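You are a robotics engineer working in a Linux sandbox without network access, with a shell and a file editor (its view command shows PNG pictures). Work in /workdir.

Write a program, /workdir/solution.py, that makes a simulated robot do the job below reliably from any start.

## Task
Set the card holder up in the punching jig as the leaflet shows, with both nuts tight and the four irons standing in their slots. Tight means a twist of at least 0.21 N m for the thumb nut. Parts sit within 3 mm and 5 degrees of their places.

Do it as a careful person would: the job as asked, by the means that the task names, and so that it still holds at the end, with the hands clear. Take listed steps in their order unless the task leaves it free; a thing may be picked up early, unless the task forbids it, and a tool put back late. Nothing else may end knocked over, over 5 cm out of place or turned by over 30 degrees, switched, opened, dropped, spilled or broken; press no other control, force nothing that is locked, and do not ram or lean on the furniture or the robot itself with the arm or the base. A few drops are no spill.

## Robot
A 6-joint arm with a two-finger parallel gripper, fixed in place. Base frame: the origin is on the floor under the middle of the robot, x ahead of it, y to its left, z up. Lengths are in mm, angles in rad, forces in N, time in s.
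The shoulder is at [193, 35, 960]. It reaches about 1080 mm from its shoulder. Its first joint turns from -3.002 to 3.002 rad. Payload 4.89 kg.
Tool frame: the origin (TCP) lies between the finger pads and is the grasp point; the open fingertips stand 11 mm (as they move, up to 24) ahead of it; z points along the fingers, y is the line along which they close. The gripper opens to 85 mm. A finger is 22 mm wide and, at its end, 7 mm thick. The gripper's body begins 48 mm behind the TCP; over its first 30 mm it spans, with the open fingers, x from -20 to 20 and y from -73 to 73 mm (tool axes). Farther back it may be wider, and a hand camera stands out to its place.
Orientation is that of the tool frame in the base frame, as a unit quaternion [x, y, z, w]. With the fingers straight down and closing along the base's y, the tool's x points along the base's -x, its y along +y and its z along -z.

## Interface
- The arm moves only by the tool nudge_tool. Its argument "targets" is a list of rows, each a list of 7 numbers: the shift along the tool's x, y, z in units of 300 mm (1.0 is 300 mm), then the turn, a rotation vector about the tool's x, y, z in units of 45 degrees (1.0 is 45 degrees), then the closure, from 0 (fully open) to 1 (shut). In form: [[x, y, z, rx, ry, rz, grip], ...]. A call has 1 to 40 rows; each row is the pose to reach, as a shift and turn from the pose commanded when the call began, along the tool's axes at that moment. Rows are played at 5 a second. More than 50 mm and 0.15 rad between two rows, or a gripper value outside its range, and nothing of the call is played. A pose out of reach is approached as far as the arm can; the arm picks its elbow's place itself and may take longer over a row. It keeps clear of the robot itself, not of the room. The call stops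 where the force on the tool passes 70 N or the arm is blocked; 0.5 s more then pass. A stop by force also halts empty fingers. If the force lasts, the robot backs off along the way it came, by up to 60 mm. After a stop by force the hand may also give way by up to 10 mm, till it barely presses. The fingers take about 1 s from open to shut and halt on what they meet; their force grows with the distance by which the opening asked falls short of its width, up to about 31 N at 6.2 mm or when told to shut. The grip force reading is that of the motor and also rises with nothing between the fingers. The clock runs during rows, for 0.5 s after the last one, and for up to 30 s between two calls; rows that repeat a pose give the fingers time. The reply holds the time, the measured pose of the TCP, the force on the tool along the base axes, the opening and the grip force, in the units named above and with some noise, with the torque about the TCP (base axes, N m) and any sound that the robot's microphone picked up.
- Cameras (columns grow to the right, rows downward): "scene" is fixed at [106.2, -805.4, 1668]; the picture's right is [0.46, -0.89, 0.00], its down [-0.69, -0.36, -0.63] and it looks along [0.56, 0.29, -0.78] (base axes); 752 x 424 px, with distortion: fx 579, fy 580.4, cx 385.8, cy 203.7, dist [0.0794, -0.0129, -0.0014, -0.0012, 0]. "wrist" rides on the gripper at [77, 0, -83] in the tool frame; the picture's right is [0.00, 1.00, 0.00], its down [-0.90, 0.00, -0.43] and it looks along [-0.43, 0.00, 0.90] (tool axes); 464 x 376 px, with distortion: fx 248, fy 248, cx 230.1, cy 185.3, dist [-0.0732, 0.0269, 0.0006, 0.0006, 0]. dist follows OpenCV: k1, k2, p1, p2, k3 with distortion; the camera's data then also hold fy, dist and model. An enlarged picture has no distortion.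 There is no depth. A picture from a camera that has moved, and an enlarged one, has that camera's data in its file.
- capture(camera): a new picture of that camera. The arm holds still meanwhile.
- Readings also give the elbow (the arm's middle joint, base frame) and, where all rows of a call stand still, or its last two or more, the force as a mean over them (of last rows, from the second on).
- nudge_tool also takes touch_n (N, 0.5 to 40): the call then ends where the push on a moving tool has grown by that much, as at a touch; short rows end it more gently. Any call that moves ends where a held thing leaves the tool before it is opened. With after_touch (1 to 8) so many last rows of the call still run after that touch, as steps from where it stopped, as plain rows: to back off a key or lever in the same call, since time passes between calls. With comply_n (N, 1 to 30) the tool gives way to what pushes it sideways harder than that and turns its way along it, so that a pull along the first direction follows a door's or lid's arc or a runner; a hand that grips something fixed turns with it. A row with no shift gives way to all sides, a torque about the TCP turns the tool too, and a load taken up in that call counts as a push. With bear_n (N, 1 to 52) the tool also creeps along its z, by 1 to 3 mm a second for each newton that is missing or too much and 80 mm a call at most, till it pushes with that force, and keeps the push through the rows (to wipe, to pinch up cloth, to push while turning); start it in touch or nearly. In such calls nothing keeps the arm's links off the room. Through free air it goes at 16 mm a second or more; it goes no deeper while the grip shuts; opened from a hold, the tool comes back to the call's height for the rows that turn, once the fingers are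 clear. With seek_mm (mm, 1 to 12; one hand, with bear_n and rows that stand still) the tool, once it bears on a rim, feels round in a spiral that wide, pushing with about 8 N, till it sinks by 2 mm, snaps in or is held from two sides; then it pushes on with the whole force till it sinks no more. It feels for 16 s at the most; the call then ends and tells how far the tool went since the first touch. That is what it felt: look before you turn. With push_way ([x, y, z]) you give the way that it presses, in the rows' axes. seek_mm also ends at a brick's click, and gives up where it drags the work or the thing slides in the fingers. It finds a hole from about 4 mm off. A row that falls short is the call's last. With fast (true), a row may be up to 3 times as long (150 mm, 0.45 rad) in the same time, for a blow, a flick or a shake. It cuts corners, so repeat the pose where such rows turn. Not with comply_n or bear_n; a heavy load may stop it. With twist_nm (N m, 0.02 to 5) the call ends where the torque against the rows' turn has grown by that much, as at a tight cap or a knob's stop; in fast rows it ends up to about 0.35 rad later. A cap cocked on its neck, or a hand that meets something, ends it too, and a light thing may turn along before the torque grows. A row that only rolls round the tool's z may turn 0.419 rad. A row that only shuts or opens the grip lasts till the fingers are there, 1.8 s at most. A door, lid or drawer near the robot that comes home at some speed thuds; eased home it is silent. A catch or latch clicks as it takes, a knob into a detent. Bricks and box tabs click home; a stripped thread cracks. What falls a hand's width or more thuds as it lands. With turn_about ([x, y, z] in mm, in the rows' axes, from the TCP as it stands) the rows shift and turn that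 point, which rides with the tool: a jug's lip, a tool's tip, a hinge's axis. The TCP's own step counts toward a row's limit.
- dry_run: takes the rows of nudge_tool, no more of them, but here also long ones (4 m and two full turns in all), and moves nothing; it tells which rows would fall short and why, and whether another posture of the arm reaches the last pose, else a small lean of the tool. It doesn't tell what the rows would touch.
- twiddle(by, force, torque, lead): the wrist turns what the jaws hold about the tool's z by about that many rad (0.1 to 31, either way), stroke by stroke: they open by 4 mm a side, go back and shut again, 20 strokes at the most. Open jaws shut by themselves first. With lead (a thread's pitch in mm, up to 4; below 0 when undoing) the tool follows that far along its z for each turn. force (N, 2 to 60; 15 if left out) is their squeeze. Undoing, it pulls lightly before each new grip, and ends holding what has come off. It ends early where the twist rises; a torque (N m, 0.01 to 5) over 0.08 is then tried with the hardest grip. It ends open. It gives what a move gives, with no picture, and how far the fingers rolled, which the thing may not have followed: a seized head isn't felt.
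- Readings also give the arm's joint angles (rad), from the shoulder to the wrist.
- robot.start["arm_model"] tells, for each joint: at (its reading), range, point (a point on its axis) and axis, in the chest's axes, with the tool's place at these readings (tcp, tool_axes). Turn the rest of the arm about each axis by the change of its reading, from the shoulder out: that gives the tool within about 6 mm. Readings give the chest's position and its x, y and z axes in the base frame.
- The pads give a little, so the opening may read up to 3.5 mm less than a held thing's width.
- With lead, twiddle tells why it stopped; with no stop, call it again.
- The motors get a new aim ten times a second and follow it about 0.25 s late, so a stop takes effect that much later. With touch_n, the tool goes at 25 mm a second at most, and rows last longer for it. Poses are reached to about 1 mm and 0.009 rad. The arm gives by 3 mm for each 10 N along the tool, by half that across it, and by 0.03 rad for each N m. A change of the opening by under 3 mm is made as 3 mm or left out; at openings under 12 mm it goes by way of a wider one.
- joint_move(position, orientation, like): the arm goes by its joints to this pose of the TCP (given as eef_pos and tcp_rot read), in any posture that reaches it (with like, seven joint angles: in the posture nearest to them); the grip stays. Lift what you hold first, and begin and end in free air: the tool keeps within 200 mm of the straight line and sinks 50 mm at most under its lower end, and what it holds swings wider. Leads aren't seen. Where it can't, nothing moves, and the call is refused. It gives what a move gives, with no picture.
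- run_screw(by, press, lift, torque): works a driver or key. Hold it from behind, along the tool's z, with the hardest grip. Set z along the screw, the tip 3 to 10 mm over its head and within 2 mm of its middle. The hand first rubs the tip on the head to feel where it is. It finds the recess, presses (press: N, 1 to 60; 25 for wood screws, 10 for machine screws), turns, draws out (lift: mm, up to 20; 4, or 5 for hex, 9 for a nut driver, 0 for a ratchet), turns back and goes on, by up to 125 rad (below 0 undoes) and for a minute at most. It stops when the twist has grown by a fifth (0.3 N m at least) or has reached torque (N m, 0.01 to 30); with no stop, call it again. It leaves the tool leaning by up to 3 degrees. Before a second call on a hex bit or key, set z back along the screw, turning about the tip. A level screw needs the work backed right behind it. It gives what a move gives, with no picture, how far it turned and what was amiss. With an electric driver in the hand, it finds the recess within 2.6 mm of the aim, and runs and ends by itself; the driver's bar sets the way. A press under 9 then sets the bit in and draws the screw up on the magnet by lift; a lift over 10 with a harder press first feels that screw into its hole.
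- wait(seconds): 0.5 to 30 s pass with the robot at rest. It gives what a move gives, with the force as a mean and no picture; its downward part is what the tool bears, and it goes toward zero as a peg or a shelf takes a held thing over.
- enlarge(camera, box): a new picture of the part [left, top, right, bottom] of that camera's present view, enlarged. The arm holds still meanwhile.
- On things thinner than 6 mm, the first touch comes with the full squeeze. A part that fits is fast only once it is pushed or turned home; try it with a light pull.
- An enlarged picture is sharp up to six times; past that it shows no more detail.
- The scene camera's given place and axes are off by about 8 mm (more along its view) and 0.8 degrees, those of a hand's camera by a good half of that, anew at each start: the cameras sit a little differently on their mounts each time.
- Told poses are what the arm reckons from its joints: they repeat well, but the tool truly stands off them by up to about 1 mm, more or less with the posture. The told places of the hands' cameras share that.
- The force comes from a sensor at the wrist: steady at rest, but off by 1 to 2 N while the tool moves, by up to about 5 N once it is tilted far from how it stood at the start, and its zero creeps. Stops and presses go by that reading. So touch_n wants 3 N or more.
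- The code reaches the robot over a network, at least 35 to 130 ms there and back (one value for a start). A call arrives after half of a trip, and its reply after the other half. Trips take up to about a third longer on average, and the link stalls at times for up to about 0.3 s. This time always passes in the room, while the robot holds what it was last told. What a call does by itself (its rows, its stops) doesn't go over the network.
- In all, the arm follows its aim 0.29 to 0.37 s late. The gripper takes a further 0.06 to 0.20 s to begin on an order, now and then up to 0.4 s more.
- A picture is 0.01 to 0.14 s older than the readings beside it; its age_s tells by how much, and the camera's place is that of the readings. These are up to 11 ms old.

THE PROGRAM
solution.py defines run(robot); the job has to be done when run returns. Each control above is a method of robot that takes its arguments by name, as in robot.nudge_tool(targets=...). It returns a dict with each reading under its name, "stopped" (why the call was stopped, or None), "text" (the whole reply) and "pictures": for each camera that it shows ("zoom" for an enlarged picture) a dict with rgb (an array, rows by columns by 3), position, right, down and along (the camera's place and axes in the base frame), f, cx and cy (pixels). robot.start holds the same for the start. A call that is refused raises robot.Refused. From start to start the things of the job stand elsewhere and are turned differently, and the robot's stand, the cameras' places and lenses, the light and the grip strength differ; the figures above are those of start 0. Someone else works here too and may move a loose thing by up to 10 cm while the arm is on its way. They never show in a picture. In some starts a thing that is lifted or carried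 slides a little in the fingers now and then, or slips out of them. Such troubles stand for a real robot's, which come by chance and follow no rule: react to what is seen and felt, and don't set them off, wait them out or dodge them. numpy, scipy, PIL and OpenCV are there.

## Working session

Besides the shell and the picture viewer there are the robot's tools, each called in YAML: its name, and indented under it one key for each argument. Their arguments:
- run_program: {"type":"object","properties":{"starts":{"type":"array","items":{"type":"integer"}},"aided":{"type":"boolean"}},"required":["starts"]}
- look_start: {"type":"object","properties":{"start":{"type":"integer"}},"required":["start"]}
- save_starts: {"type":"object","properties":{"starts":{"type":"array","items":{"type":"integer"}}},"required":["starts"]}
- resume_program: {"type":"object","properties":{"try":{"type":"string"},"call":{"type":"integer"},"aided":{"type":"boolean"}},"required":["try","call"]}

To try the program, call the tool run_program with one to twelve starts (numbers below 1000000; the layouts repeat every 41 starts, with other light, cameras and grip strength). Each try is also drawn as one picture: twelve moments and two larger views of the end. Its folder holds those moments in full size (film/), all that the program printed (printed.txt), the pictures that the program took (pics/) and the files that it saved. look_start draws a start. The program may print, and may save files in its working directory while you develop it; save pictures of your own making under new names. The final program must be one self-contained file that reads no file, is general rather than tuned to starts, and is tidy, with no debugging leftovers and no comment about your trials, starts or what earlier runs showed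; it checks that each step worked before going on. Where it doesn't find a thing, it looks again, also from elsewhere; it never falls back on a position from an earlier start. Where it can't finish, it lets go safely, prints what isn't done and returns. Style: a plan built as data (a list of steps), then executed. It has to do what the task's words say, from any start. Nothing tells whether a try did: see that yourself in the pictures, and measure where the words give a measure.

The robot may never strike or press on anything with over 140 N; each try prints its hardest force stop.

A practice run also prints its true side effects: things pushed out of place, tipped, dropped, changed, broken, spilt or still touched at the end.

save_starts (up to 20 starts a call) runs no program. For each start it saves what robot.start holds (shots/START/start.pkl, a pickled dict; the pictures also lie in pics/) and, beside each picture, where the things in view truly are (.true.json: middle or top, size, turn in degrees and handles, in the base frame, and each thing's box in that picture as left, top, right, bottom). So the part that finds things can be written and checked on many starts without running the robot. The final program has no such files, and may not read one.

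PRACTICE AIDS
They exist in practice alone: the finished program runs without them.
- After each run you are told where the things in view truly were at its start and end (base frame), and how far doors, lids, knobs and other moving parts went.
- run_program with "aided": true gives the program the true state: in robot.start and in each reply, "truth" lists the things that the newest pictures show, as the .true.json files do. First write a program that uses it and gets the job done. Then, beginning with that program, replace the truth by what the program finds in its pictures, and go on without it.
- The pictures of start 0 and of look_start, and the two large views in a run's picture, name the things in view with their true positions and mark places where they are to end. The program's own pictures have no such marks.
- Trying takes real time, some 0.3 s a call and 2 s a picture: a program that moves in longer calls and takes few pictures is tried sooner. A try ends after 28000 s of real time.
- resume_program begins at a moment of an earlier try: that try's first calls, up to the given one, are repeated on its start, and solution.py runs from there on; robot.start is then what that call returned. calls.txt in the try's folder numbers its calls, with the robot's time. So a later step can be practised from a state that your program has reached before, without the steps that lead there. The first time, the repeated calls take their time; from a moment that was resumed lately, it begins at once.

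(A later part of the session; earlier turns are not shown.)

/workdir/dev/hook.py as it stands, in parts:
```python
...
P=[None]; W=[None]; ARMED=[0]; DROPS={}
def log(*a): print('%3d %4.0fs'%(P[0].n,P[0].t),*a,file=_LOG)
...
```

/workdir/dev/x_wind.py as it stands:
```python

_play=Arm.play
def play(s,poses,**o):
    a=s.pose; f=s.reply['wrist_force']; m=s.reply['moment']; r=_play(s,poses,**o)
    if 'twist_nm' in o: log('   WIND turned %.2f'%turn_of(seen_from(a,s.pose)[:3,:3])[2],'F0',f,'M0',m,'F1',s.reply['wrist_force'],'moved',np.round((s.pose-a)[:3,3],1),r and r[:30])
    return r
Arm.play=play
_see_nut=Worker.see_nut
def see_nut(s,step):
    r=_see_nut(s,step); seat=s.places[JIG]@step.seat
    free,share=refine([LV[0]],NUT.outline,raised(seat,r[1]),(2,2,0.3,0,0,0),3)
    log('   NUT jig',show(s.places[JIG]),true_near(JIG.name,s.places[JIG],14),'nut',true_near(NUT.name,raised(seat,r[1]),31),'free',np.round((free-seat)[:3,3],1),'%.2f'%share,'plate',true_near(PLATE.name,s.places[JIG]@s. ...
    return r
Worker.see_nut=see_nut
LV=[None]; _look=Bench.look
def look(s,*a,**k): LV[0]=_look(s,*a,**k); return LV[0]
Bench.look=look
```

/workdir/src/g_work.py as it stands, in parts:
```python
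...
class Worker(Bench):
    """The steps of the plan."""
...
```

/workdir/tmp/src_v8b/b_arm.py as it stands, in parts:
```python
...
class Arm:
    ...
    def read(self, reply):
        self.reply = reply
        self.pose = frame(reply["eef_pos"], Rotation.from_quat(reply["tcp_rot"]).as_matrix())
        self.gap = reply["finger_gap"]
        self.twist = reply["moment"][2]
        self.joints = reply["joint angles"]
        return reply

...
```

```bash
cd /workdir && cat runs/064_start411/log.txt | cut -c1-200; echo; grep -n -i "nut\|WIND\|STEP\|MOMENT" runs/063_start411/log.txt | sed -n 1,200p | grep -A60 "STEP 13" | cut -c1-220 | head -90
```

```text
364    0s STEP 15 tighten the left thumb nut (real 1033s)
368  799s  nut rise -0.5 0.86 0.81 0.07
368  799s    NUT jig [669.4 -309.6 763.3 y-89.4 t0.0] T[ 0.6 -0.4  0.7] y-1 t0 nut T[1.2 0.2 0.4] y41 t0 free [-0.8 -0.2 -0.2] 0.86 plate T[ 0.8  0.2 -2.3] y-0 t0
371  806s   closed [ 4.3  3.9 -3.5] [-0.06  0.1   0.09] 27.2
372  815s    MOMENT [-0.07, 0.09, 0.11] 27.6 25.0
372  815s    WIND turned 0.68 F0 [-6.1, 1.8, 4.5] M0 [-0.03, 0.03, 0.11] F1 [-5.9, 5.1, 4.4] moved [-0.2  0.8 -0.5] None
372  815s   end [ 6.6  3.5 -3.4] [-0.1   0.16  0.09] 27.6
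376  820s  glance punching jig 0.86 [-2.6 -3.5 40.1 y1.7 t0.0]
381  824s  nut rise -0.6 0.80 0.83 0.05
381  824s    NUT jig [666.1 -306.8 763.3 y-87.5 t0.0] T[-0.1 -0.2  0.7] y-1 t0 nut T[ 0.3 -0.1  0.5] y13 t0 free [-1.1 -0.3 -0.3] 0.92 plate T[ 1.1  0.3 -2.3] y-0 t0
384  830s   closed [ 0.9  3.5 -1. ] [0.   0.06 0.02] 27.2
385  832s   seg 0.06 [ 1.4  5.  -1. ] [-0.09  0.1   0.02] 27.2 [-145.0, 135.0]
386  833s   seg 0.12 [1.  3.1 0. ] [-0.04  0.05 -0.02] 27.2 [-148.0, 133.0]
387  834s   seg 0.18 [ 2.7  5.7 -0.9] [-0.07  0.06  0.01] 27.2 [-152.0, 131.0]
388  836s   seg 0.24 [ 2.9  5.8 -1.3] [0.   0.17 0.02] 27.2 [-155.0, 132.0]
389  837s   seg 0.30 [ 1.2  5.  -0.2] [-0.06  0.1   0.05] 27.2 [-158.0, 132.0]
390  838s   seg 0.36 [ 0.2  4.3 -0.2] [-0.06  0.05  0.1 ] 27.2 [-161.0, 132.0]
391  840s   seg 0.42 [ 4.1  5.8 -1.3] [-0.06  0.12  0.12] 27.2 [-164.0, 133.0]
392  841s   seg 0.48 [1.6 3.8 0. ] [-0.02 -0.05  0.13] 27.2 [-167.0, 133.0]
393  842s   seg 0.54 [ 6.8  5.5 -4.3] [0.02 0.15 0.15] 27.2 [-170.0, 136.0]
394  843s   seg 0.60 [ 4.9  2.8 -4.9] [0.01 0.13 0.09] 27.2 [-173.0, 137.0]
395  845s   seg 0.66 [ 5.3  2.8 -3.9] [-0.02  0.14  0.11] 27.6 [-174.0, 138.0]
396  846s   seg 0.72 [ 5.6  2.5 -4.7] [-0.01  0.22  0.  ] 27.6 [-174.0, 138.0]
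400  852s  glance punching jig 0.87 [-3.0 -4.9 40.1 y2.4 t0.0]
404  854s  nut rise -0.8 0.73 0.79 0.05
404  854s    NUT jig [661.2 -303.4 763.3 y-84.9 t0.0] T[-0.2 -0.6  0.7] y-0 t0 nut T[ 0.6 -0.7  0.7] y-4 t0 free [-0.8 -0.4 -0.5] 0.83 plate T[ 0.9 -0.1 -2.3] y0 t0
409  864s   closed [ 4.8  2.8 -3.6] [-0.05  0.11  0.01] 28.0
410  865s   seg 0.06 [ 3.4  4.9 -7.3] [ 0.07  0.09 -0.04] 28.0 [175.0, 146.0]
411  866s   seg 0.12 [ 5.1  7.7 -1.4] [ 0.01  0.16 -0.13] 27.6 [176.0, 146.0]
412  868s   seg 0.18 [ 4.3  6.  -0.1] [-0.09  0.04 -0.02] 26.8 [180.0, 145.0]
413  869s   seg 0.24 [3.5 4.6 0.3] [-0.04  0.04  0.14] 27.2 [179.0, 145.0]
414  870s   seg 0.30 [ 5.1  4.9 -3.4] [-0.07  0.21  0.16] 27.6 [178.0, 145.0]
415  872s   seg 0.36 [ 4.2  4.1 -1.3] [-0.06  0.16  0.09] 27.6 [177.0, 145.0]
416  873s   seg 0.42 [ 2.9  5.2 -2.6] [-0.01  0.07  0.07] 28.0 [177.0, 144.0]
417  874s   seg 0.48 [4.1 4.2 0.8] [-0.09  0.1  -0.01] 28.0 [177.0, 144.0]
418  876s   seg 0.54 [ 7.4  4.7 -3.5] [ 0.01  0.19 -0.08] 28.0 [177.0, 144.0]
419  877s   seg 0.60 [5.1 3.1 0.5] [-0.09  0.1  -0.07] 27.6 [178.0, 145.0]
420  878s   seg 0.66 [ 5.8  2.2 -0.8] [-0.04  0.16 -0.21] 27.2 [180.0, 145.0]
421  880s   seg 0.72 [ 3.1  1.6 -1.3] [-0.03  0.16  0.01] 27.2 [-179.0, 145.0]
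425  885s  glance punching jig 0.85 [-4.9 -6.6 40.1 y3.7 t0.0]
429  888s  nut rise -0.9 0.76 0.76 0.12
429  888s    NUT jig [654.5 -298.9 763.3 y-81.0 t0.0] T[-0.5 -1.1  0.7] y0 t0 nut T[-0.2 -0.8  0.8] y-14 t0 free [-0.9 -0.5 -0.5] 0.82 plate T[ 0.6  0.5 -2.3] y0 t0
434  897s   closed [ 2.4  4.6 -1.6] [-0.08  0.11  0.03] 28.0
435  898s   seg 0.06 [2.2 4.2 0. ] [-0.04  0.06 -0.04] 28.0 [180.0, 146.0]
436  900s   seg 0.12 [ 3.4  7.3 -2.6] [ 0.03  0.14 -0.07] 27.6 [-180.0, 146.0]
437  901s   seg 0.18 [3.7 5.2 0.5] [-0.07  0.09 -0.11] 27.2 [-178.0, 146.0]
438  902s   seg 0.24 [ 5.4  9.3 -5.6] [0.05 0.26 0.09] 27.2 [-178.0, 146.0]
439  904s   seg 0.30 [2.9 6.8 0.3] [0.03 0.1  0.11] 27.2 [-180.0, 147.0]
440  905s   seg 0.36 [ 4.6  7.3 -5.2] [0.05 0.32 0.1 ] 27.6 [180.0, 147.0]
441  906s   seg 0.42 [ 3.9  7.5 -6.3] [0.06 0.1  0.06] 27.6 [179.0, 147.0]
442  908s   seg 0.48 [-0.1  2.4  0.6] [-0.06  0.02  0.05] 28.0 [179.0, 147.0]
443  909s   seg 0.54 [3.6 4.6 0.6] [-0.01  0.04  0.  ] 28.0 [179.0, 148.0]
444  910s   seg 0.60 [1.8 1.5 1.1] [-0.11 -0.11 -0.08] 28.0 [179.0, 148.0]
445  912s   seg 0.66 [ 5.8  4.  -1.7] [ 0.13  0.13 -0.18] 27.6 [-179.0, 149.0]
446  913s   seg 0.72 [4.8 3.  0.3] [ 0.03  0.11 -0.04] 26.8 [-177.0, 149.0]
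450  919s  glance punching jig 0.23 [-4.3 -9.2 40.1 y3.4 t0.0]
456  927s  glance punching jig 0.79 [0.2 1.2 40.1 y0.3 t0.0]
457  927s  nut rise -0.8 0.76 0.73 0.05
457  927s    NUT jig [647.4 -295.1 763.3 y-77.3 t0.0] T[ 0.6 -0.9  0.7] y-1 t0 nut T[ 0.2 -0.1  0.7] y-16 t0 free [-0.8 -0.5 -0.5] 0.82 plate T[ 0.6 -0.3 -2.3] y-0 t0
458  930s END real 1633s

70:284  657s STEP 13 screw home the left thumb nut (real 837s)
71:288  660s  nut rise 1.5 0.83 0.83 0.83
72:288  660s    NUT jig [669.5 -310.1 763.3 y-90.0 t0.0] T[0.5 0.1 0.7] y0 t0 nut T[0.5 0.6 0.4] y-72 t0 free [-0.9  0.2  1.8] 0.87 plate T[ 0.7 -0.3 -1.3] y0 t0
73:296  679s    MOMENT [-0.08, 0.07, 0.07] 27.6 25.1
74:296  679s    WIND turned 2.30 F0 [1.3, -0.4, 0.3] M0 [-0.02, -0.06, 0.0] F1 [2.7, 2.4, 0.3] moved [-0.1  0.6 -0.5] None
75:301  685s  nut rise 1.2 0.86 0.86 0.73
76:301  685s    NUT jig [669.5 -310.0 763.3 y-90.0 t0.0] T[0.5 0.  0.7] y0 t0 nut T[0.5 0.4 0.7] y-24 t0 free [-1.   0.1  1.5] 0.88 plate T[ 0.7 -0.4 -1.3] y0 t0
77:306  700s    MOMENT [0.03, 0.07, 0.05] 28.0 25.3
78:306  700s    WIND turned 2.29 F0 [-1.5, 0.3, 1.0] M0 [0.04, 0.05, 0.01] F1 [-0.3, 4.4, 3.3] moved [-0.1  1.8 -0.4] None
79:311  706s  nut rise 0.4 0.85 0.85 0.05
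80:311  706s    NUT jig [669.3 -309.9 763.3 y-90.0 t0.0] T[ 0.7 -0.1  0.7] y0 t0 nut T[0.7 0.3 0.5] y25 t0 free [-0.7  0.   0.6] 0.90 plate T[ 0.9 -0.6 -1.3] y0 t0
81:317  723s    MOMENT [-0.04, -0.07, 0.05] 27.2 25.4
82:317  723s    WIND turned 2.30 F0 [2.1, -1.2, 0.6] M0 [0.03, -0.04, 0.02] F1 [-0.4, 4.0, 3.4] moved [ 0.   1.3 -0.6] None
83:322  729s  nut rise 0.5 0.83 0.83 0.15
84:322  729s    NUT jig [669.4 -310.0 763.3 y-90.0 t0.0] T[ 0.6 -0.   0.7] y-0 t0 nut T[0.6 0.4 0.4] y73 t0 free [-1.   0.2  0.8] 0.93 plate T[ 0.8 -0.4 -1.3] y0 t0
86:328  746s    MOMENT [-0.11, -0.07, -0.09] 27.2 25.6
87:328  746s    WIND turned 1.84 F0 [-1.1, 0.9, 1.2] M0 [-0.06, 0.01, 0.01] F1 [-0.6, 1.1, 0.9] moved [ 0.5  0.6 -0.3] stopped in row 20: the torque 
88:330  749s STEP 14 screw home the right thumb nut (real 984s)
89:334  752s  nut rise 0.9 0.81 0.81 0.81
90:334  752s    NUT jig [669.4 -309.4 763.3 y-89.8 t0.0] T[ 0.6 -0.6  0.7] y-0 t0 nut T[ 0.4 -1.   1. ] y29 t0 free [-0.8 -0.5  1.2] 0.82 plate T[ 0.8 -0.1 -1.3] y-0 t1
91:338  766s    MOMENT [-0.1, -0.03, 0.06] 27.2 25.7
92:338  766s    WIND turned 2.30 F0 [1.5, -0.6, 1.0] M0 [-0.07, -0.1, 0.03] F1 [3.0, -1.6, 2.5] moved [ 0.  -0.1 -0.5] None
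93:343  772s  nut rise 0.9 0.81 0.82 0.82
94:343  772s    NUT jig [669.4 -309.7 763.3 y-89.8 t0.0] T[ 0.6 -0.3  0.7] y-0 t0 nut T[ 0.4 -0.8 -0. ] y76 t0 free [-1.  -0.3  1.3] 0.91 plate T[ 0.8  0.2 -1.3] y0 t0
95:351  792s    MOMENT [0.0, -0.06, 0.02] 27.6 25.7
96:351  792s    WIND turned 2.30 F0 [1.0, -0.4, 1.3] M0 [-0.06, -0.09, 0.02] F1 [-0.4, -0.1, 0.7] moved [ 0.   0.3 -0.4] None
97:356  798s  nut rise 0.6 0.85 0.86 0.86
98:356  798s    NUT jig [669.1 -309.5 763.3 y-89.9 t0.0] T[ 0.9 -0.5  0.7] y-0 t0 nut T[ 0.8 -1.   0.3] y-56 t0 free [-0.7 -0.3  0.8] 0.89 plate T[ 1.1  0.  -1.3] y0 t0
100:362  814s    MOMENT [0.01, -0.02, -0.09] 28.0 25.8
101:362  814s    WIND turned 1.93 F0 [2.4, -0.8, 1.0] M0 [-0.1, -0.12, 0.02] F1 [-0.1, -0.2, 0.6] moved [-0.2  0.5 -0.4] stopped in row 21: the torque 
102:364  817s STEP 15 tighten the left thumb nut (real 1086s)
103:368  820s  nut rise 0.2 0.80 0.80 0.24
104:368  820s    NUT jig [669.1 -310.1 763.3 y-89.9 t0.0] T[0.9 0.1 0.7] y-0 t0 nut T[ 0.9  0.5 -0.3] y-21 t0 free [-0.9  0.2  0.5] 0.89 plate T[ 1.1 -0.4 -1.3] y0 t0
106:375  834s    MOMENT [0.0, 0.01, 0.0] 27.6 25.5
107:375  834s    WIND turned 0.06 F0 [-1.6, 2.4, 0.9] M0 [-0.03, -0.1, 0.06] F1 [-0.5, 1.0, 0.7] moved [0.3 0.1 0.1] stopped in row 6: the torque g
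108:377  837s STEP 16 tighten the right thumb nut (real 1111s)
109:381  840s  nut rise 0.4 0.92 0.93 0.93
110:381  840s    NUT jig [669.1 -309.8 763.3 y-90.0 t0.0] T[ 0.9 -0.2  0.7] y-0 t0 nut T[ 0.9 -0.6 -0.5] y13 t0 free [-0.7 -0.2  0.7] 0.96 plate T[ 1.1 -0.6 -1.3] y0 t0
112:385  859s    MOMENT [0.0, -0.02, -0.12] 27.2 26.5
113:385  859s    WIND turned 0.66 F0 [-0.7, 1.2, 1.2] M0 [0.01, 0.0, 0.04] F1 [-0.2, -0.1, 0.7] moved [0.6 0.  0.2] stopped in row 35: the torque 
114:387  862s STEP 17 retighten the left thumb nut (real 1166s)
115:391  864s  nut rise 0.3 0.95 0.95 0.11
116:391  864s    NUT jig [669.2 -309.9 763.3 y-90.0 t0.0] T[ 0.8 -0.1  0.7] y-0 t0 nut T[ 0.9  0.3 -0.4] y-24 t0 free [-0.9  0.2  0.6] 0.91 plate T[ 1.  -0.6 -1.3] y0 t0
118:397  875s    MOMENT [-0.06, -0.08, -0.09] 27.2 25.6
119:397  875s    WIND turned 0.02 F0 [0.0, -0.9, 1.2] M0 [-0.06, 0.02, 0.02] F1 [-0.4, 0.2, 0.7] moved [ 0.1  0.  -0.1] stopped in row 4: the torque g
120:399  878s STEP 18 retighten the right thumb nut (real 1185s)
121:403  881s  nut rise 0.2 0.93 0.96 0.20
122:403  881s    NUT jig [669.0 -309.8 763.3 y-89.9 t0.0] T[ 1.  -0.2  0.7] y-0 t0 nut T[ 0.9 -0.6 -0.3] y-1 t0 free [-0.7 -0.   0.4] 0.96 plate T[ 1.2 -0.6 -1.3] y0 t0
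124:409  894s    MOMENT [-0.03, -0.05, -0.12] 27.2 25.8
125:409  894s    WIND turned 0.15 F0 [0.0, 0.3, 0.7] M0 [-0.02, 0.09, 0.01] F1 [-0.2, 0.2, 0.7] moved [0. 0. 0.] stopped in row 10: the torque 
126:411  897s STEP 19 gauge the clear guide plate (real 1213s)
128:418  904s STEP 20 stand the left narrow stitching iron (real 1219s)
135:442  944s STEP 21 stand the right narrow stitching iron (real 1268s)
143:476 1000s STEP 22 stand the left wide stitching iron (real 1328s)
150:507 1052s STEP 23 stand the right wide stitching iron (real 1385s)
157:535 1101s STEP 24 check the left narrow stitching iron (real 1439s)
159:539 1106s STEP 25 check the right narrow stitching iron (real 1443s)
161:543 1110s STEP 26 check the left wide stitching iron (real 1446s)
163:547 1115s STEP 27 check the right wide stitching iron (real 1450s)
```

```bash
cd /workdir && grep -n "twist_nm\|twiddle" runs/061_start411/calls.txt | cut -c1-260 | head -50; sed -n 1,30p src/e_things.py | head -5; grep -n "SNUG\|TIGHT\|NUT_RUN\|THREAD_PITCH\|NUT_TOP" src/[a-e]_*.py
```

```text
240:240 429.9 s twiddle
250:250 498.1 s twiddle
286:286 602.3 s twiddle
298:298 675.1 s twiddle


# ---------------------------------------------------------------- the things

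USUAL_BENCH = 750.0
src/e_things.py:11:THREAD_PITCH = 1.25
src/e_things.py:12:NUT_TOP = 54.8
src/e_things.py:13:NUT_RUN = 8.0           # from resting on the stud to tight
src/e_things.py:16:SNUG = 0.12             # N m at which a nut bears
src/e_things.py:17:TIGHT = 0.3             # N m that the nuts are given
src/e_things.py:18:TIGHT_ENOUGH = 0.245    # N m that will do where the fingers slip first; 0.21 is asked
src/e_things.py:281:    *(Step(action, NUT, on_stud(side, NUT_TOP + rise), where)
src/e_things.py:282:      for where, side in SIDES for action, rise in (("start", NUT_RUN), ("run down", 1))),
src/e_things.py:283:    *(Step(action, NUT, on_stud(side, NUT_TOP), where) for action in ("screw home", "tighten", "retighten") for where, side in SIDES),
```

```bash
cd /workdir && cat dev/m2.py; sed -n 232,400p runs/061_start411/calls.txt | awk '{printf "%s %s %s | ", $1,$2,substr($4,1,3)}'; echo; ls runs/061_start411/pics | grep zoom | grep png | tr '\n' ' '
```

```text
exec(open('/workdir/dev/lib2.py').read())
run=sys.argv[1]; ref=sys.argv[2]; lo,hi=int(sys.argv[3]),int(sys.argv[4])
st=state(ref,1); mount=st['mount']; jig0=st['places']['punching jig']; z=zooms(run)
def rel(p): q=seen_from(jig0,p); return '(%.1f %.1f %.1f y%.1f rx%.1f ry%.1f)'%(*q[:3,3],math.degrees(yaw_of(q)),*np.degrees([-q[1,2],q[0,2]]))
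plate=jig0@PLATE_SEAT; cs=[c for c in z if lo<=c<=hi]
for c in cs:
    v=load(z[c],mount)
    if v.focal[0]>700:
        side=np.sign(seen_from(plate,frame(v.eye,np.eye(3)))[0,3]); seat=plate@np.linalg.inv(PLATE_SEAT)@on_stud(side,NUT_TOP)
        p,s=locate([v],NUT.outline,seat,(3,3,0.05,0,0,0),8,0); print(c,'   nut',rel(p),'%.2f'%s,'vs plate',np.round(seen_from(plate,p)[:2,3]-(side*STUD[0],STUD[1]),1))
    else:
        p,s=locate([v],PLATE.outline,plate,(3,3,0,0,0,0.03),20,0.2); q,s2=refine([v],PLATE.outline,p,(3,3,2,0.05,0.05,0.03),2)
        if s>.3: plate=p
        print(c,'plate',rel(p),'%.2f'%s,'free',rel(q),'%.2f'%s2)
232 368.2 enl | 233 369.4 nud | 234 370.5 nud | 235 370.7 enl | 236 370.8 enl | 237 372.0 nud | 238 373.5 nud | 239 375.8 nud | 240 429.9 twi | 241 431.7 nud | 242 436.6 nud | 243 438.5 nud | 244 438.6 enl | 245 438.7 enl | 246 439.9 nud | 247 441.4 nud | 248 442.9 nud | 249 445.4 nud | 250 498.1 twi | 251 499.8 nud | 252 503.9 nud | 253 505.1 nud | 254 505.2 enl | 255 505.3 enl | 256 509.4 nud | 257 510.5 nud | 258 510.6 enl | 259 512.7 nud | 260 512.8 enl | 261 514.0 nud | 262 515.5 nud | 263 518.6 nud | 264 520.5 nud | 265 522.2 nud | 266 524.0 nud | 267 527.7 nud | 268 528.8 nud | 269 528.9 enl | 270 529.2 enl | 271 530.4 nud | 272 532.5 nud | 273 534.0 nud | 274 535.5 nud | 275 537.0 nud | 276 539.4 nud | 277 541.1 nud | 278 542.6 nud | 279 542.7 enl | 280 543.8 nud | 281 544.9 nud | 282 545.0 enl | 283 545.2 enl | 284 546.4 nud | 285 548.7 nud | 286 602.3 twi | 287 604.0 nud | 288 609.0 nud | 289 610.9 nud | 290 611.0 enl | 291 611.1 enl | 292 612.3 nud | 293 613.8 nud | 294 615.3 nud | 295 616.9 nud | 296 618.4 nud | 297 620.9 nud | 298 675.1 twi | 299 676.9 nud | 300 681.8 nud | 301 683.7 nud | 302 683.8 enl | 303 684.0 enl | 304 686.0 nud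 | 305 687.1 nud | 306 687.2 enl | 307 687.5 enl | 308 690.3 nud | 309 693.1 nud | 310 694.8 nud | 311 700.4 nud | 312 702.5 nud | 313 703.8 nud | 314 706.8 nud | 315 707.9 nud | 316 708.0 enl | 317 708.2 enl | 318 711.0 nud | 319 712.5 nud | 320 714.0 nud | 321 716.7 nud | 322 718.4 nud | 323 724.4 nud | 324 726.1 nud | 325 727.4 nud | 326 730.4 nud | 327 730.5 enl | 328 730.7 enl | 329 733.5 nud | 330 735.0 nud | 331 736.6 nud | 332 738.1 nud | 333 739.6 nud | 334 742.3 nud | 335 744.2 nud | 336 749.9 nud | 337 751.6 nud | 338 753.0 nud | 339 755.9 nud | 340 756.0 enl | 341 756.2 enl | 342 759.0 nud | 343 760.5 nud | 344 762.0 nud | 345 764.8 nud | 346 766.5 nud | 347 772.0 nud | 348 773.7 nud | 349 775.0 nud | 350 778.0 nud | 351 779.1 nud | 352 779.2 enl | 353 779.3 enl | 354 782.1 nud | 355 783.6 nud | 356 785.1 nud | 357 787.9 nud | 358 789.6 nud | 359 792.5 nud | 360 794.6 nud | 361 795.9 nud | 362 798.2 nud | 363 799.3 nud | 364 799.4 enl | 365 799.6 enl | 366 801.2 nud | 367 802.8 nud | 368 804.3 nud | 369 805.8 nud | 370 807.3 nud | 371 810.0 nud | 372 811.9 nud | 373 820.9 nud | 374 823.4 nud | 375 824.8 nud | 376 826.7 nud | 377 826.8 enl | 378 828.0 nud | 379 829.1 nud | 380 829.3 enl | 381 829.5 enl | 382 831.1 nud | 383 832.6 nud | 384 834.1 nud | 385 835.6 nud | 386 837.1 nud | 387 839.8 nud | 388 841.5 nud | 389 851.7 nud | 390 853.6 nud | 391 854.9 nud | 392 856.8 nud | 393 857.0 enl | 394 858.2 nud | 395 859.4 nud | 396 860.5 nud | 397 860.6 enl | 398 860.8 enl | 399 862.4 nud | 400 865.1 nud | 
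005_zoom.png 009_zoom.png 013_zoom.png 016_zoom.png 020_zoom.png 025_zoom.png 029_zoom.png 033_zoom.png 044_zoom.png 056_zoom.png 057_zoom.png 064_zoom.png 065_zoom.png 085_zoom.png 098_zoom.png 099_zoom.png 107_zoom.png 110_zoom.png 122_zoom.png 123_zoom.png 137_zoom.png 138_zoom.png 153_zoom.png 155_zoom.png 165_zoom.png 166_zoom.png 177_zoom.png 180_zoom.png 182_zoom.png 192_zoom.png 193_zoom.png 203_zoom.png 204_zoom.png 214_zoom.png 218_zoom.png 221_zoom.png 229_zoom.png 230_zoom.png 245_zoom.png 248_zoom.png 250_zoom.png 261_zoom.png 262_zoom.png 268_zoom.png 271_zoom.png 272_zoom.png 282_zoom.png 283_zoom.png 293_zoom.png 294_zoom.png 297_zoom.png 299_zoom.png 309_zoom.png 310_zoom.png 319_zoom.png 322_zoom.png 323_zoom.png 331_zoom.png 332_zoom.png 344_zoom.png 345_zoom.png 348_zoom.png 349_zoom.png 358_zoom.png 359_zoom.png 370_zoom.png 371_zoom.png 384_zoom.png 385_zoom.png 396_zoom.png 397_zoom.png 409_zoom.png 410_zoom.png 422_zoom.png 425_zoom.png 426_zoom.png 439_zoom.png 443_zoom.png 444_zoom.png 454_zoom.png 457_zoom.png 458_zoom.png 466_zoom.png 469_zoom.png 470_zoom.png 483_zoom.png 486_zoom.png 489_zoom.png 490_zoom.png 499_zoom.png 502_zoom.png 506_zoom.png 507_zoom.png 520_zoom.png 523_zoom.png 526_zoom.png 527_zoom.png 537_zoom.png 538_zoom.png 552_zoom.png 553_zoom.png 560_zoom.png 563_zoom.png 566_zoom.png 569_zoom.png 579_zoom.png 580_zoom.png 583_zoom.png 584_zoom.png 596_zoom.png 597_zoom.png 598_zoom.png 601_zoom.png 612_zoom.png 613_zoom.png 616_zoom.png 617_zoom.png 633_zoom.png 634_zoom.png 635_zoom.png 636_zoom.png 641_zoom.png 644_zoom.png 646_zoom.png 656_zoom.png 657_zoom.png 660_zoom.png 661_zoom.png 676_zoom.png 677_zoom.png 678_zoom.png 679_zoom.png 683_zoom.png 686_zoom.png 689_zoom.png 698_zoom.png 699_zoom.png 703_zoom.png 704_zoom.png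 715_zoom.png 718_zoom.png 726_zoom.png 727_zoom.png 730_zoom.png 731_zoom.png 738_zoom.png 742_zoom.png 752_zoom.png 753_zoom.png 756_zoom.png 757_zoom.png 769_zoom.png 
```

```bash
cd /workdir && python3 dev/m2.py 061_start411 063_start411 225 430 2>&1 | cut -c1-170; cat dev/lib2.py | head -30
```

```text
225 plate (0.7 -0.2 40.1 y0.1 rx-0.0 ry0.0) 0.57 free (0.9 0.1 39.7 y0.1 rx0.7 ry0.1) 0.61
226    nut (-62.2 -19.8 54.8 y90.1 rx-0.0 ry0.0) 0.16 vs plate [-8.3 -5.5]
232    nut (-54.7 -10.5 54.8 y90.1 rx-0.0 ry0.0) 0.41 vs plate [-0.8  3.8]
235 plate (0.7 -0.1 40.1 y0.0 rx-0.0 ry0.0) 0.83 free (0.7 -0.1 40.1 y0.1 rx0.7 ry0.0) 0.88
236    nut (-54.4 -9.8 54.8 y90.0 rx-0.0 ry0.0) 0.26 vs plate [-0.6  4.3]
244 plate (0.6 -0.1 40.1 y0.0 rx-0.0 ry0.0) 0.86 free (0.6 0.0 40.1 y0.1 rx0.7 ry0.0) 0.92
245    nut (-54.6 -11.6 54.8 y90.0 rx-0.0 ry0.0) 0.51 vs plate [-0.7  2.5]
254 plate (0.6 -0.2 40.1 y0.0 rx-0.0 ry0.0) 0.87 free (0.6 -0.2 40.1 y0.1 rx0.6 ry0.0) 0.93
255    nut (-54.4 -13.8 54.8 y90.0 rx-0.0 ry0.0) 0.65 vs plate [-0.4  0.4]
258 plate (0.6 -0.2 40.1 y0.0 rx-0.0 ry0.0) 0.00 free (0.6 -0.2 40.1 y0.0 rx-0.0 ry0.0) 0.00
260    nut (55.1 -14.2 54.8 y90.0 rx-0.0 ry0.0) 0.00 vs plate [ 0. -0.]
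269 plate (0.4 -0.2 40.1 y0.1 rx-0.0 ry0.0) 0.57 free (0.3 0.0 39.9 y0.1 rx0.8 ry0.2) 0.61
270    nut (62.9 -21.0 54.8 y90.1 rx-0.0 ry0.0) 0.15 vs plate [ 7.9 -6.9]
279    nut (54.8 -10.6 54.8 y90.1 rx-0.0 ry0.0) 0.31 vs plate [-0.2  3.5]
282 plate (0.6 -0.4 40.1 y0.0 rx-0.0 ry0.0) 0.69 free (0.7 -0.4 40.5 y0.1 rx0.6 ry0.3) 0.90
283    nut (54.8 -10.0 54.8 y90.0 rx-0.0 ry0.0) 0.32 vs plate [-0.3  4.4]
290 plate (0.6 -0.3 40.1 y0.0 rx-0.0 ry0.0) 0.71 free (0.7 -0.3 40.3 y0.0 rx0.7 ry0.3) 0.92
291    nut (54.9 -12.1 54.8 y90.0 rx-0.0 ry0.0) 0.39 vs plate [-0.3  2.2]
302 plate (0.6 -0.2 40.1 y0.0 rx-0.0 ry0.0) 0.69 free (0.6 -0.2 40.4 y0.0 rx0.7 ry0.3) 0.93
303    nut (55.0 -13.9 54.8 y90.0 rx-0.0 ry0.0) 0.70 vs plate [-0.1  0.3]
306 plate (0.8 0.1 40.1 y0.1 rx-0.0 ry0.0) 0.83 free (0.7 0.1 40.3 y0.1 rx0.7 ry-0.1) 0.92
307    nut (-54.3 -13.6 54.8 y90.1 rx-0.0 ry0.0) 0.62 vs plate [-0.5  0.4]
316 plate (0.7 -0.2 40.1 y0.0 rx-0.0 ry0.0) 0.87 free (0.7 -0.2 40.3 y0.1 rx0.6 ry0.0) 0.92
317    nut (-54.4 -14.0 54.8 y90.0 rx-0.0 ry0.0) 0.71 vs plate [-0.5  0.2]
327 plate (0.6 -0.3 40.1 y0.1 rx-0.0 ry0.0) 0.84 free (0.6 -0.3 40.3 y0.2 rx0.7 ry0.0) 0.92
328    nut (-54.3 -14.5 54.8 y90.1 rx-0.0 ry0.0) 0.81 vs plate [-0.4 -0.1]
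340 plate (0.8 0.1 40.1 y0.1 rx-0.0 ry0.0) 0.85 free (0.8 0.1 40.2 y0.2 rx0.5 ry-0.1) 0.91
341    nut (-54.1 -14.4 54.8 y90.1 rx-0.0 ry0.0) 0.86 vs plate [-0.4 -0.4]
352 plate (0.2 -0.5 40.1 y-0.1 rx-0.0 ry0.0) 0.93 free (0.3 -0.6 40.4 y-0.2 rx0.3 ry-0.2) 0.91
353    nut (54.9 -14.5 54.8 y89.9 rx-0.0 ry0.0) 0.80 vs plate [0.2 0.1]
364 plate (0.3 0.3 40.1 y0.3 rx-0.0 ry0.0) 0.83 free (0.3 0.3 40.1 y0.3 rx0.3 ry-0.3) 0.94
365    nut (-54.5 -14.8 54.8 y90.3 rx-0.0 ry0.0) 0.84 vs plate [-0.4 -0.8]
377 plate (-1.8 -2.8 40.1 y2.0 rx-0.0 ry0.0) 0.87 free (-1.8 -2.7 40.0 y1.9 rx0.3 ry-0.3) 0.93
380 plate (-1.8 -2.2 40.1 y2.0 rx-0.0 ry0.0) 0.87 free (-1.9 -2.2 40.1 y1.9 rx0.2 ry-0.3) 0.94
381    nut (-56.0 -19.4 54.8 y92.0 rx-0.0 ry0.0) 0.87 vs plate [-0.2 -1.3]
393 plate (-4.1 -5.4 40.1 y3.3 rx-0.0 ry0.0) 0.88 free (-4.1 -5.3 40.0 y3.2 rx0.4 ry-0.4) 0.93
397 plate (-4.0 -5.3 40.1 y3.3 rx-0.0 ry0.0) 0.86 free (-4.1 -5.3 40.2 y3.2 rx0.3 ry-0.4) 0.94
398    nut (-57.9 -23.6 54.8 y93.3 rx-0.0 ry0.0) 0.92 vs plate [-0.3 -1.1]
407 plate (-6.1 -8.8 40.1 y5.2 rx-0.0 ry0.0) 0.85 free (-6.2 -8.8 40.2 y5.1 rx0.3 ry-0.3) 0.93
410 plate (-6.1 -8.7 40.1 y5.1 rx-0.0 ry0.0) 0.83 free (-6.2 -8.7 40.2 y5.1 rx0.3 ry-0.3) 0.86
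411    nut (-59.4 -28.6 54.8 y95.1 rx-0.0 ry0.0) 0.88 vs plate [-0.3 -1.1]
419 plate (-8.3 -12.0 40.1 y6.8 rx-0.0 ry0.0) 0.86 free (-8.4 -12.0 40.1 y6.8 rx0.3 ry-0.3) 0.93
422 plate (-8.1 -11.7 40.1 y6.8 rx-0.0 ry0.0) 0.79 free (-8.2 -11.7 40.3 y6.8 rx0.4 ry-0.3) 0.83
423    nut (-60.7 -33.3 54.8 y96.8 rx-0.0 ry0.0) 0.81 vs plate [-0.2 -1.2]
import pickle,json,glob,time,sys,os

exec(''.join(open(f).read() for f in sorted(glob.glob('/workdir/src/[a-z]_*.py'))))
def view_of(d):
    v=View.__new__(View); v.__dict__.update(d); v.rgb=v.rgb.astype(np.float32); return v
def load(png,mount=np.zeros(6)):
    j=json.load(open(png[:-4]+'.json')); j['rgb']=cv2.imread(png)[...,::-1].copy()
    return View(j,mount)
def show(p): return '[%.2f %.2f %.2f | %.2f tilt %.2f]'%(*p[:3,3],math.degrees(yaw_of(p)),math.degrees(tilt_of(p)))
CAM=frame((77,0,-83),np.array([[0,1,0],[-.903,0,-.43],[-.43,0,.903]]).T)
def draw(v,outl,pose,im=None,col=(0,255,0)):
    if im is None: im=np.ascontiguousarray(v.rgb[...,::-1]).astype(np.uint8)
    for p in v.project(carry(pose,outl.seen(carry(np.linalg.inv(pose),v.eye)).points)): cv2.circle(im,(int(p[0]*16),int(p[1]*16)),12,col,-1,cv2.LINE_AA,4)
    return im
def plan(v,T,x,z,half=75,cell=.4,y=0):
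    s=np.arange(-half,half,cell); X,Y=np.meshgrid(s+x,y-s)
    px=v.project(carry(T,np.stack([X,Y,0*X+z],-1))); im=np.ascontiguousarray(v.sample(px)[...,::-1]).astype(np.uint8)
    for g in range(-200,201,10):
        c=int((g-x+half)/cell); r=int((half-g+y)/cell)
        if 0<=c<im.shape[1]: cv2.line(im,(c,0),(c,6),(0,255,0),1); (g%20==0) and cv2.putText(im,str(g),(c-8,16),0,.3,(0,255,0))
        if 0<=r<im.shape[0]: cv2.line(im,(0,r),(6,r),(0,255,0),1); (g%20==0) and cv2.putText(im,str(g),(8,r+3),0,.3,(0,255,0))
    return im
import re
def zooms(run):
    calls=[int(l.split()[0]) for l in open(f'/workdir/runs/{run}/calls.txt') if 'enlarge' in l]
    fs=sorted(glob.glob(f'/workdir/runs/{run}/pics/*_zoom.png'),key=lambda x:int(os.path.basename(x).split('_')[0]))
    assert len(calls)==len(fs),(len(calls),len(fs)); return dict(zip(calls,fs))
def state(run,k): return pickle.load(open(f'/workdir/runs/{run}/state{k}.pkl','rb'))
def pic(run,call):
    z=zooms(run); return load(z[max(c for c in z if c<=call)],state(run,1)['mount'])
```

```bash
cd /workdir && sed -n 1,20p src/e_things.py; grep -n "^PAD\|^BACK\|^POCKET\|^PLATE\|^WASHER\|^NUT" -A2 src/e_things.py | cut -c1-220; cat > dev/x_wind3.py <<'EOF'
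exec(open('/workdir/dev/x_wind.py').read()) if 0 else None
EOF
cp dev/x_wind.py dev/x_wind3.py; cat >> dev/x_wind3.py <<'EOF'
_sn2=Worker.see_nut
def sn2(s,step):
    r=_sn2(s,step); log('   YAWS',[(t['name'][:5],t['centre'],t['yaw'],t.get('tilt')) for t in P[0].last if any(w in t['name'] for w in('nut','washer','plate','pocket'))]); return r
Worker.see_nut=sn2
EOF
python3 dev/mk.py resume=063_start411:13 'only=[13,14,15,16]' extra=dev/x_wind3.py
```

```text
# ---------------------------------------------------------------- the things

USUAL_BENCH = 750.0
TRAY_FLOOR = 5.0
HOLDER_DEPTH = 27.0
STUD = (54.55, -14.0)
STUD_TOP = 36.4
SLEEVE_TOP = 40.1
THREAD_PITCH = 1.25
NUT_TOP = 54.8
NUT_RUN = 8.0           # from resting on the stud to tight
STEEP = 0.55            # a lean of the hand beyond this is for parts that have fallen over
ASKEW = 11.0            # how much wider a lying nut may be than its head
SNUG = 0.12             # N m at which a nut bears
TIGHT = 0.3             # N m that the nuts are given
TIGHT_ENOUGH = 0.245    # N m that will do where the fingers slip first; 0.21 is asked


12:NUT_TOP = 54.8
13:NUT_RUN = 8.0           # from resting on the stud to tight
14-STEEP = 0.55            # a lean of the hand beyond this is for parts that have fallen over
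15-ASKEW = 11.0            # how much wider a lying nut may be than its head
--
158:PAD = Kind("punching pad", joined([box(50, 32, 5, 3, wall=wall) for wall in (0, 10)]).tinted((0, 0, 1)), (50, 32), 10, math.pi,
159-           Grip(64, 78, 72, 7.5), LEATHER_TRAY, ((-125, 0, 15),), 7.0, warmth=(-9, 0.35))
160:BACK = Kind("tan back panel", box(50, 34, 4, 5, wall=1.5).tinted((1, 0, -1)), (50, 34), 2, math.pi,
161-            Grip(68, 80, 75, 5, squeeze=3), LEATHER_TRAY, ((0, 0, 15),), 2.5, warmth=(0.85, 9))
162:POCKET = Kind("brown pocket panel", pocket_outline().tinted((0, -1, 0), (1, -1, 0)), (50, 19), 2, 2 * math.pi,
163-              Grip(31, 48, 36, 4.3, squeeze=3, offset=-3.5), LEATHER_TRAY, ((125, 0, 14.5),), 3.8, warmth=(0.45, 9))
164:PLATE = Kind("clear guide plate",
165-             Solid([slabs((x, y, 0), (x, y, -20.6), at=at) for at, x, y in SLEEVES], 2.5, [GREEN, YELLOW],
166-                   [box(x - 1.72, y - 1.72, 2, 0.7, at).hollow() for at, x, y in SLEEVES]),
--
169:WASHER = Kind("fibre washer", ring(9, 32, wall=4).tinted((1, -1.2, 0)), (7, 7), 4, 0,
170-              Grip(18, 30, 23, 5), IRON_TRAY, ((-115, -45, 17), (-65, -45, 17)), 10.0)
171:NUT = Kind("thumb nut", joined([ring(13.6, 40), ring(4.45, 16).hollow()]).tinted(BRASS), (11, 11), 31, 0,
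172-           Grip(28, 40, 40, 12), IRON_TRAY, ((50, 35, 36), (110, 35, 36)), 2.5,
173-           front=joined([ring(13.6, 40), ring(4.45, 16).hollow(), ring(8, 14, (0, 0, -31), arc=2.4)]).tinted(BRASS),
--
271:PLATE_SEAT = level(0, 0, SLEEVE_TOP)
272-SLOTS = [*((NARROW, level(side * 45.5, 19, 117, math.pi / 2), where) for where, side in SIDES),
273-         *((WIDE, level(side * 16, -28, 119), where) for where, side in SIDES)]
resume at call 284
```

resume_program:
  try: "061_start411"
  call: 341
  aided: true

```text
start 411: the program ran to its end; ended at 1045 s after 164 calls; force stops 0; side effects: none; picture: runs/065_start411/film.png
truly, at the start (base frame, mm): punching jig middle [670.0, -310.0, 775.0], turned -90.0 degrees; punching pad middle [638.0, 118.0, 760.0], turned -88.0 degrees; tan back panel middle [637.0, -7.0, 764.0], turned -92.0 degrees; brown pocket panel middle [637.0, -132.0, 764.0], turned -87.0 degrees; clear guide plate middle [611.0, -510.0, 779.0], turned -89.0 degrees; fibre washer middle [536.0, -466.0, 765.0], turned -89.0 degrees; fibre washer middle [536.0, -516.0, 765.0], turned -89.0 degrees; narrow stitching iron middle [534.0, -656.0, 807.0], turned -89.0 degrees; narrow stitching iron middle [533.0, -566.0, 807.0], turned -89.0 degrees; wide stitching iron middle [534.0, -701.0, 807.0], turned -89.0 degrees; wide stitching iron middle [533.0, -611.0, 807.0], turned -89.0 degrees; thumb nut middle [617.0, -630.0, 770.0], turned -89.0 degrees; thumb nut middle [618.0, -690.0, 770.0], turned -89.0 degrees; leather tray middle [637.0, -7.0, 756.0], turned -90.0 degrees
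truly, at the end (base frame, mm): punching jig middle [634.0, -285.0, 775.0], turned -73.0 degrees; punching pad middle [635.0, -285.0, 769.0], turned -72.0 degrees; tan back panel middle [635.0, -286.0, 775.0], turned -73.0 degrees; brown pocket panel middle [620.0, -290.0, 777.0], turned -74.0 degrees; clear guide plate middle [635.0, -285.0, 798.0], turned -73.0 degrees; fibre washer middle [606.0, -237.0, 785.0], turned -13.0 degrees; fibre washer middle [637.0, -341.0, 786.0], turned -12.0 degrees; narrow stitching iron middle [534.0, -656.0, 807.0], turned -89.0 degrees; narrow stitching iron middle [533.0, -566.0, 807.0], turned -89.0 degrees; wide stitching iron middle [534.0, -701.0, 807.0], turned -89.0 degrees; wide stitching iron middle [533.0, -611.0, 807.0], turned -89.0 degrees; thumb nut middle [605.0, -237.0, 803.0], turned -169.0 degrees; thumb nut middle [637.0, -341.0, 803.0], turned 174.0 degrees; iron tray middle [582.0, -580.0, 765.0], turned -89.0 degrees; tape backing scrap middle [938.0, -401.0, 750.0], its own corners [[922.0, -399.0, 750.0], [923.0, -408.0, 750.0], [952.0, -403.0, 750.0], [950.0, -396.0, 750.0]], 100% lying open; pencil middle [974.0, -388.0, 754.0], turned -176.0 degrees
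```

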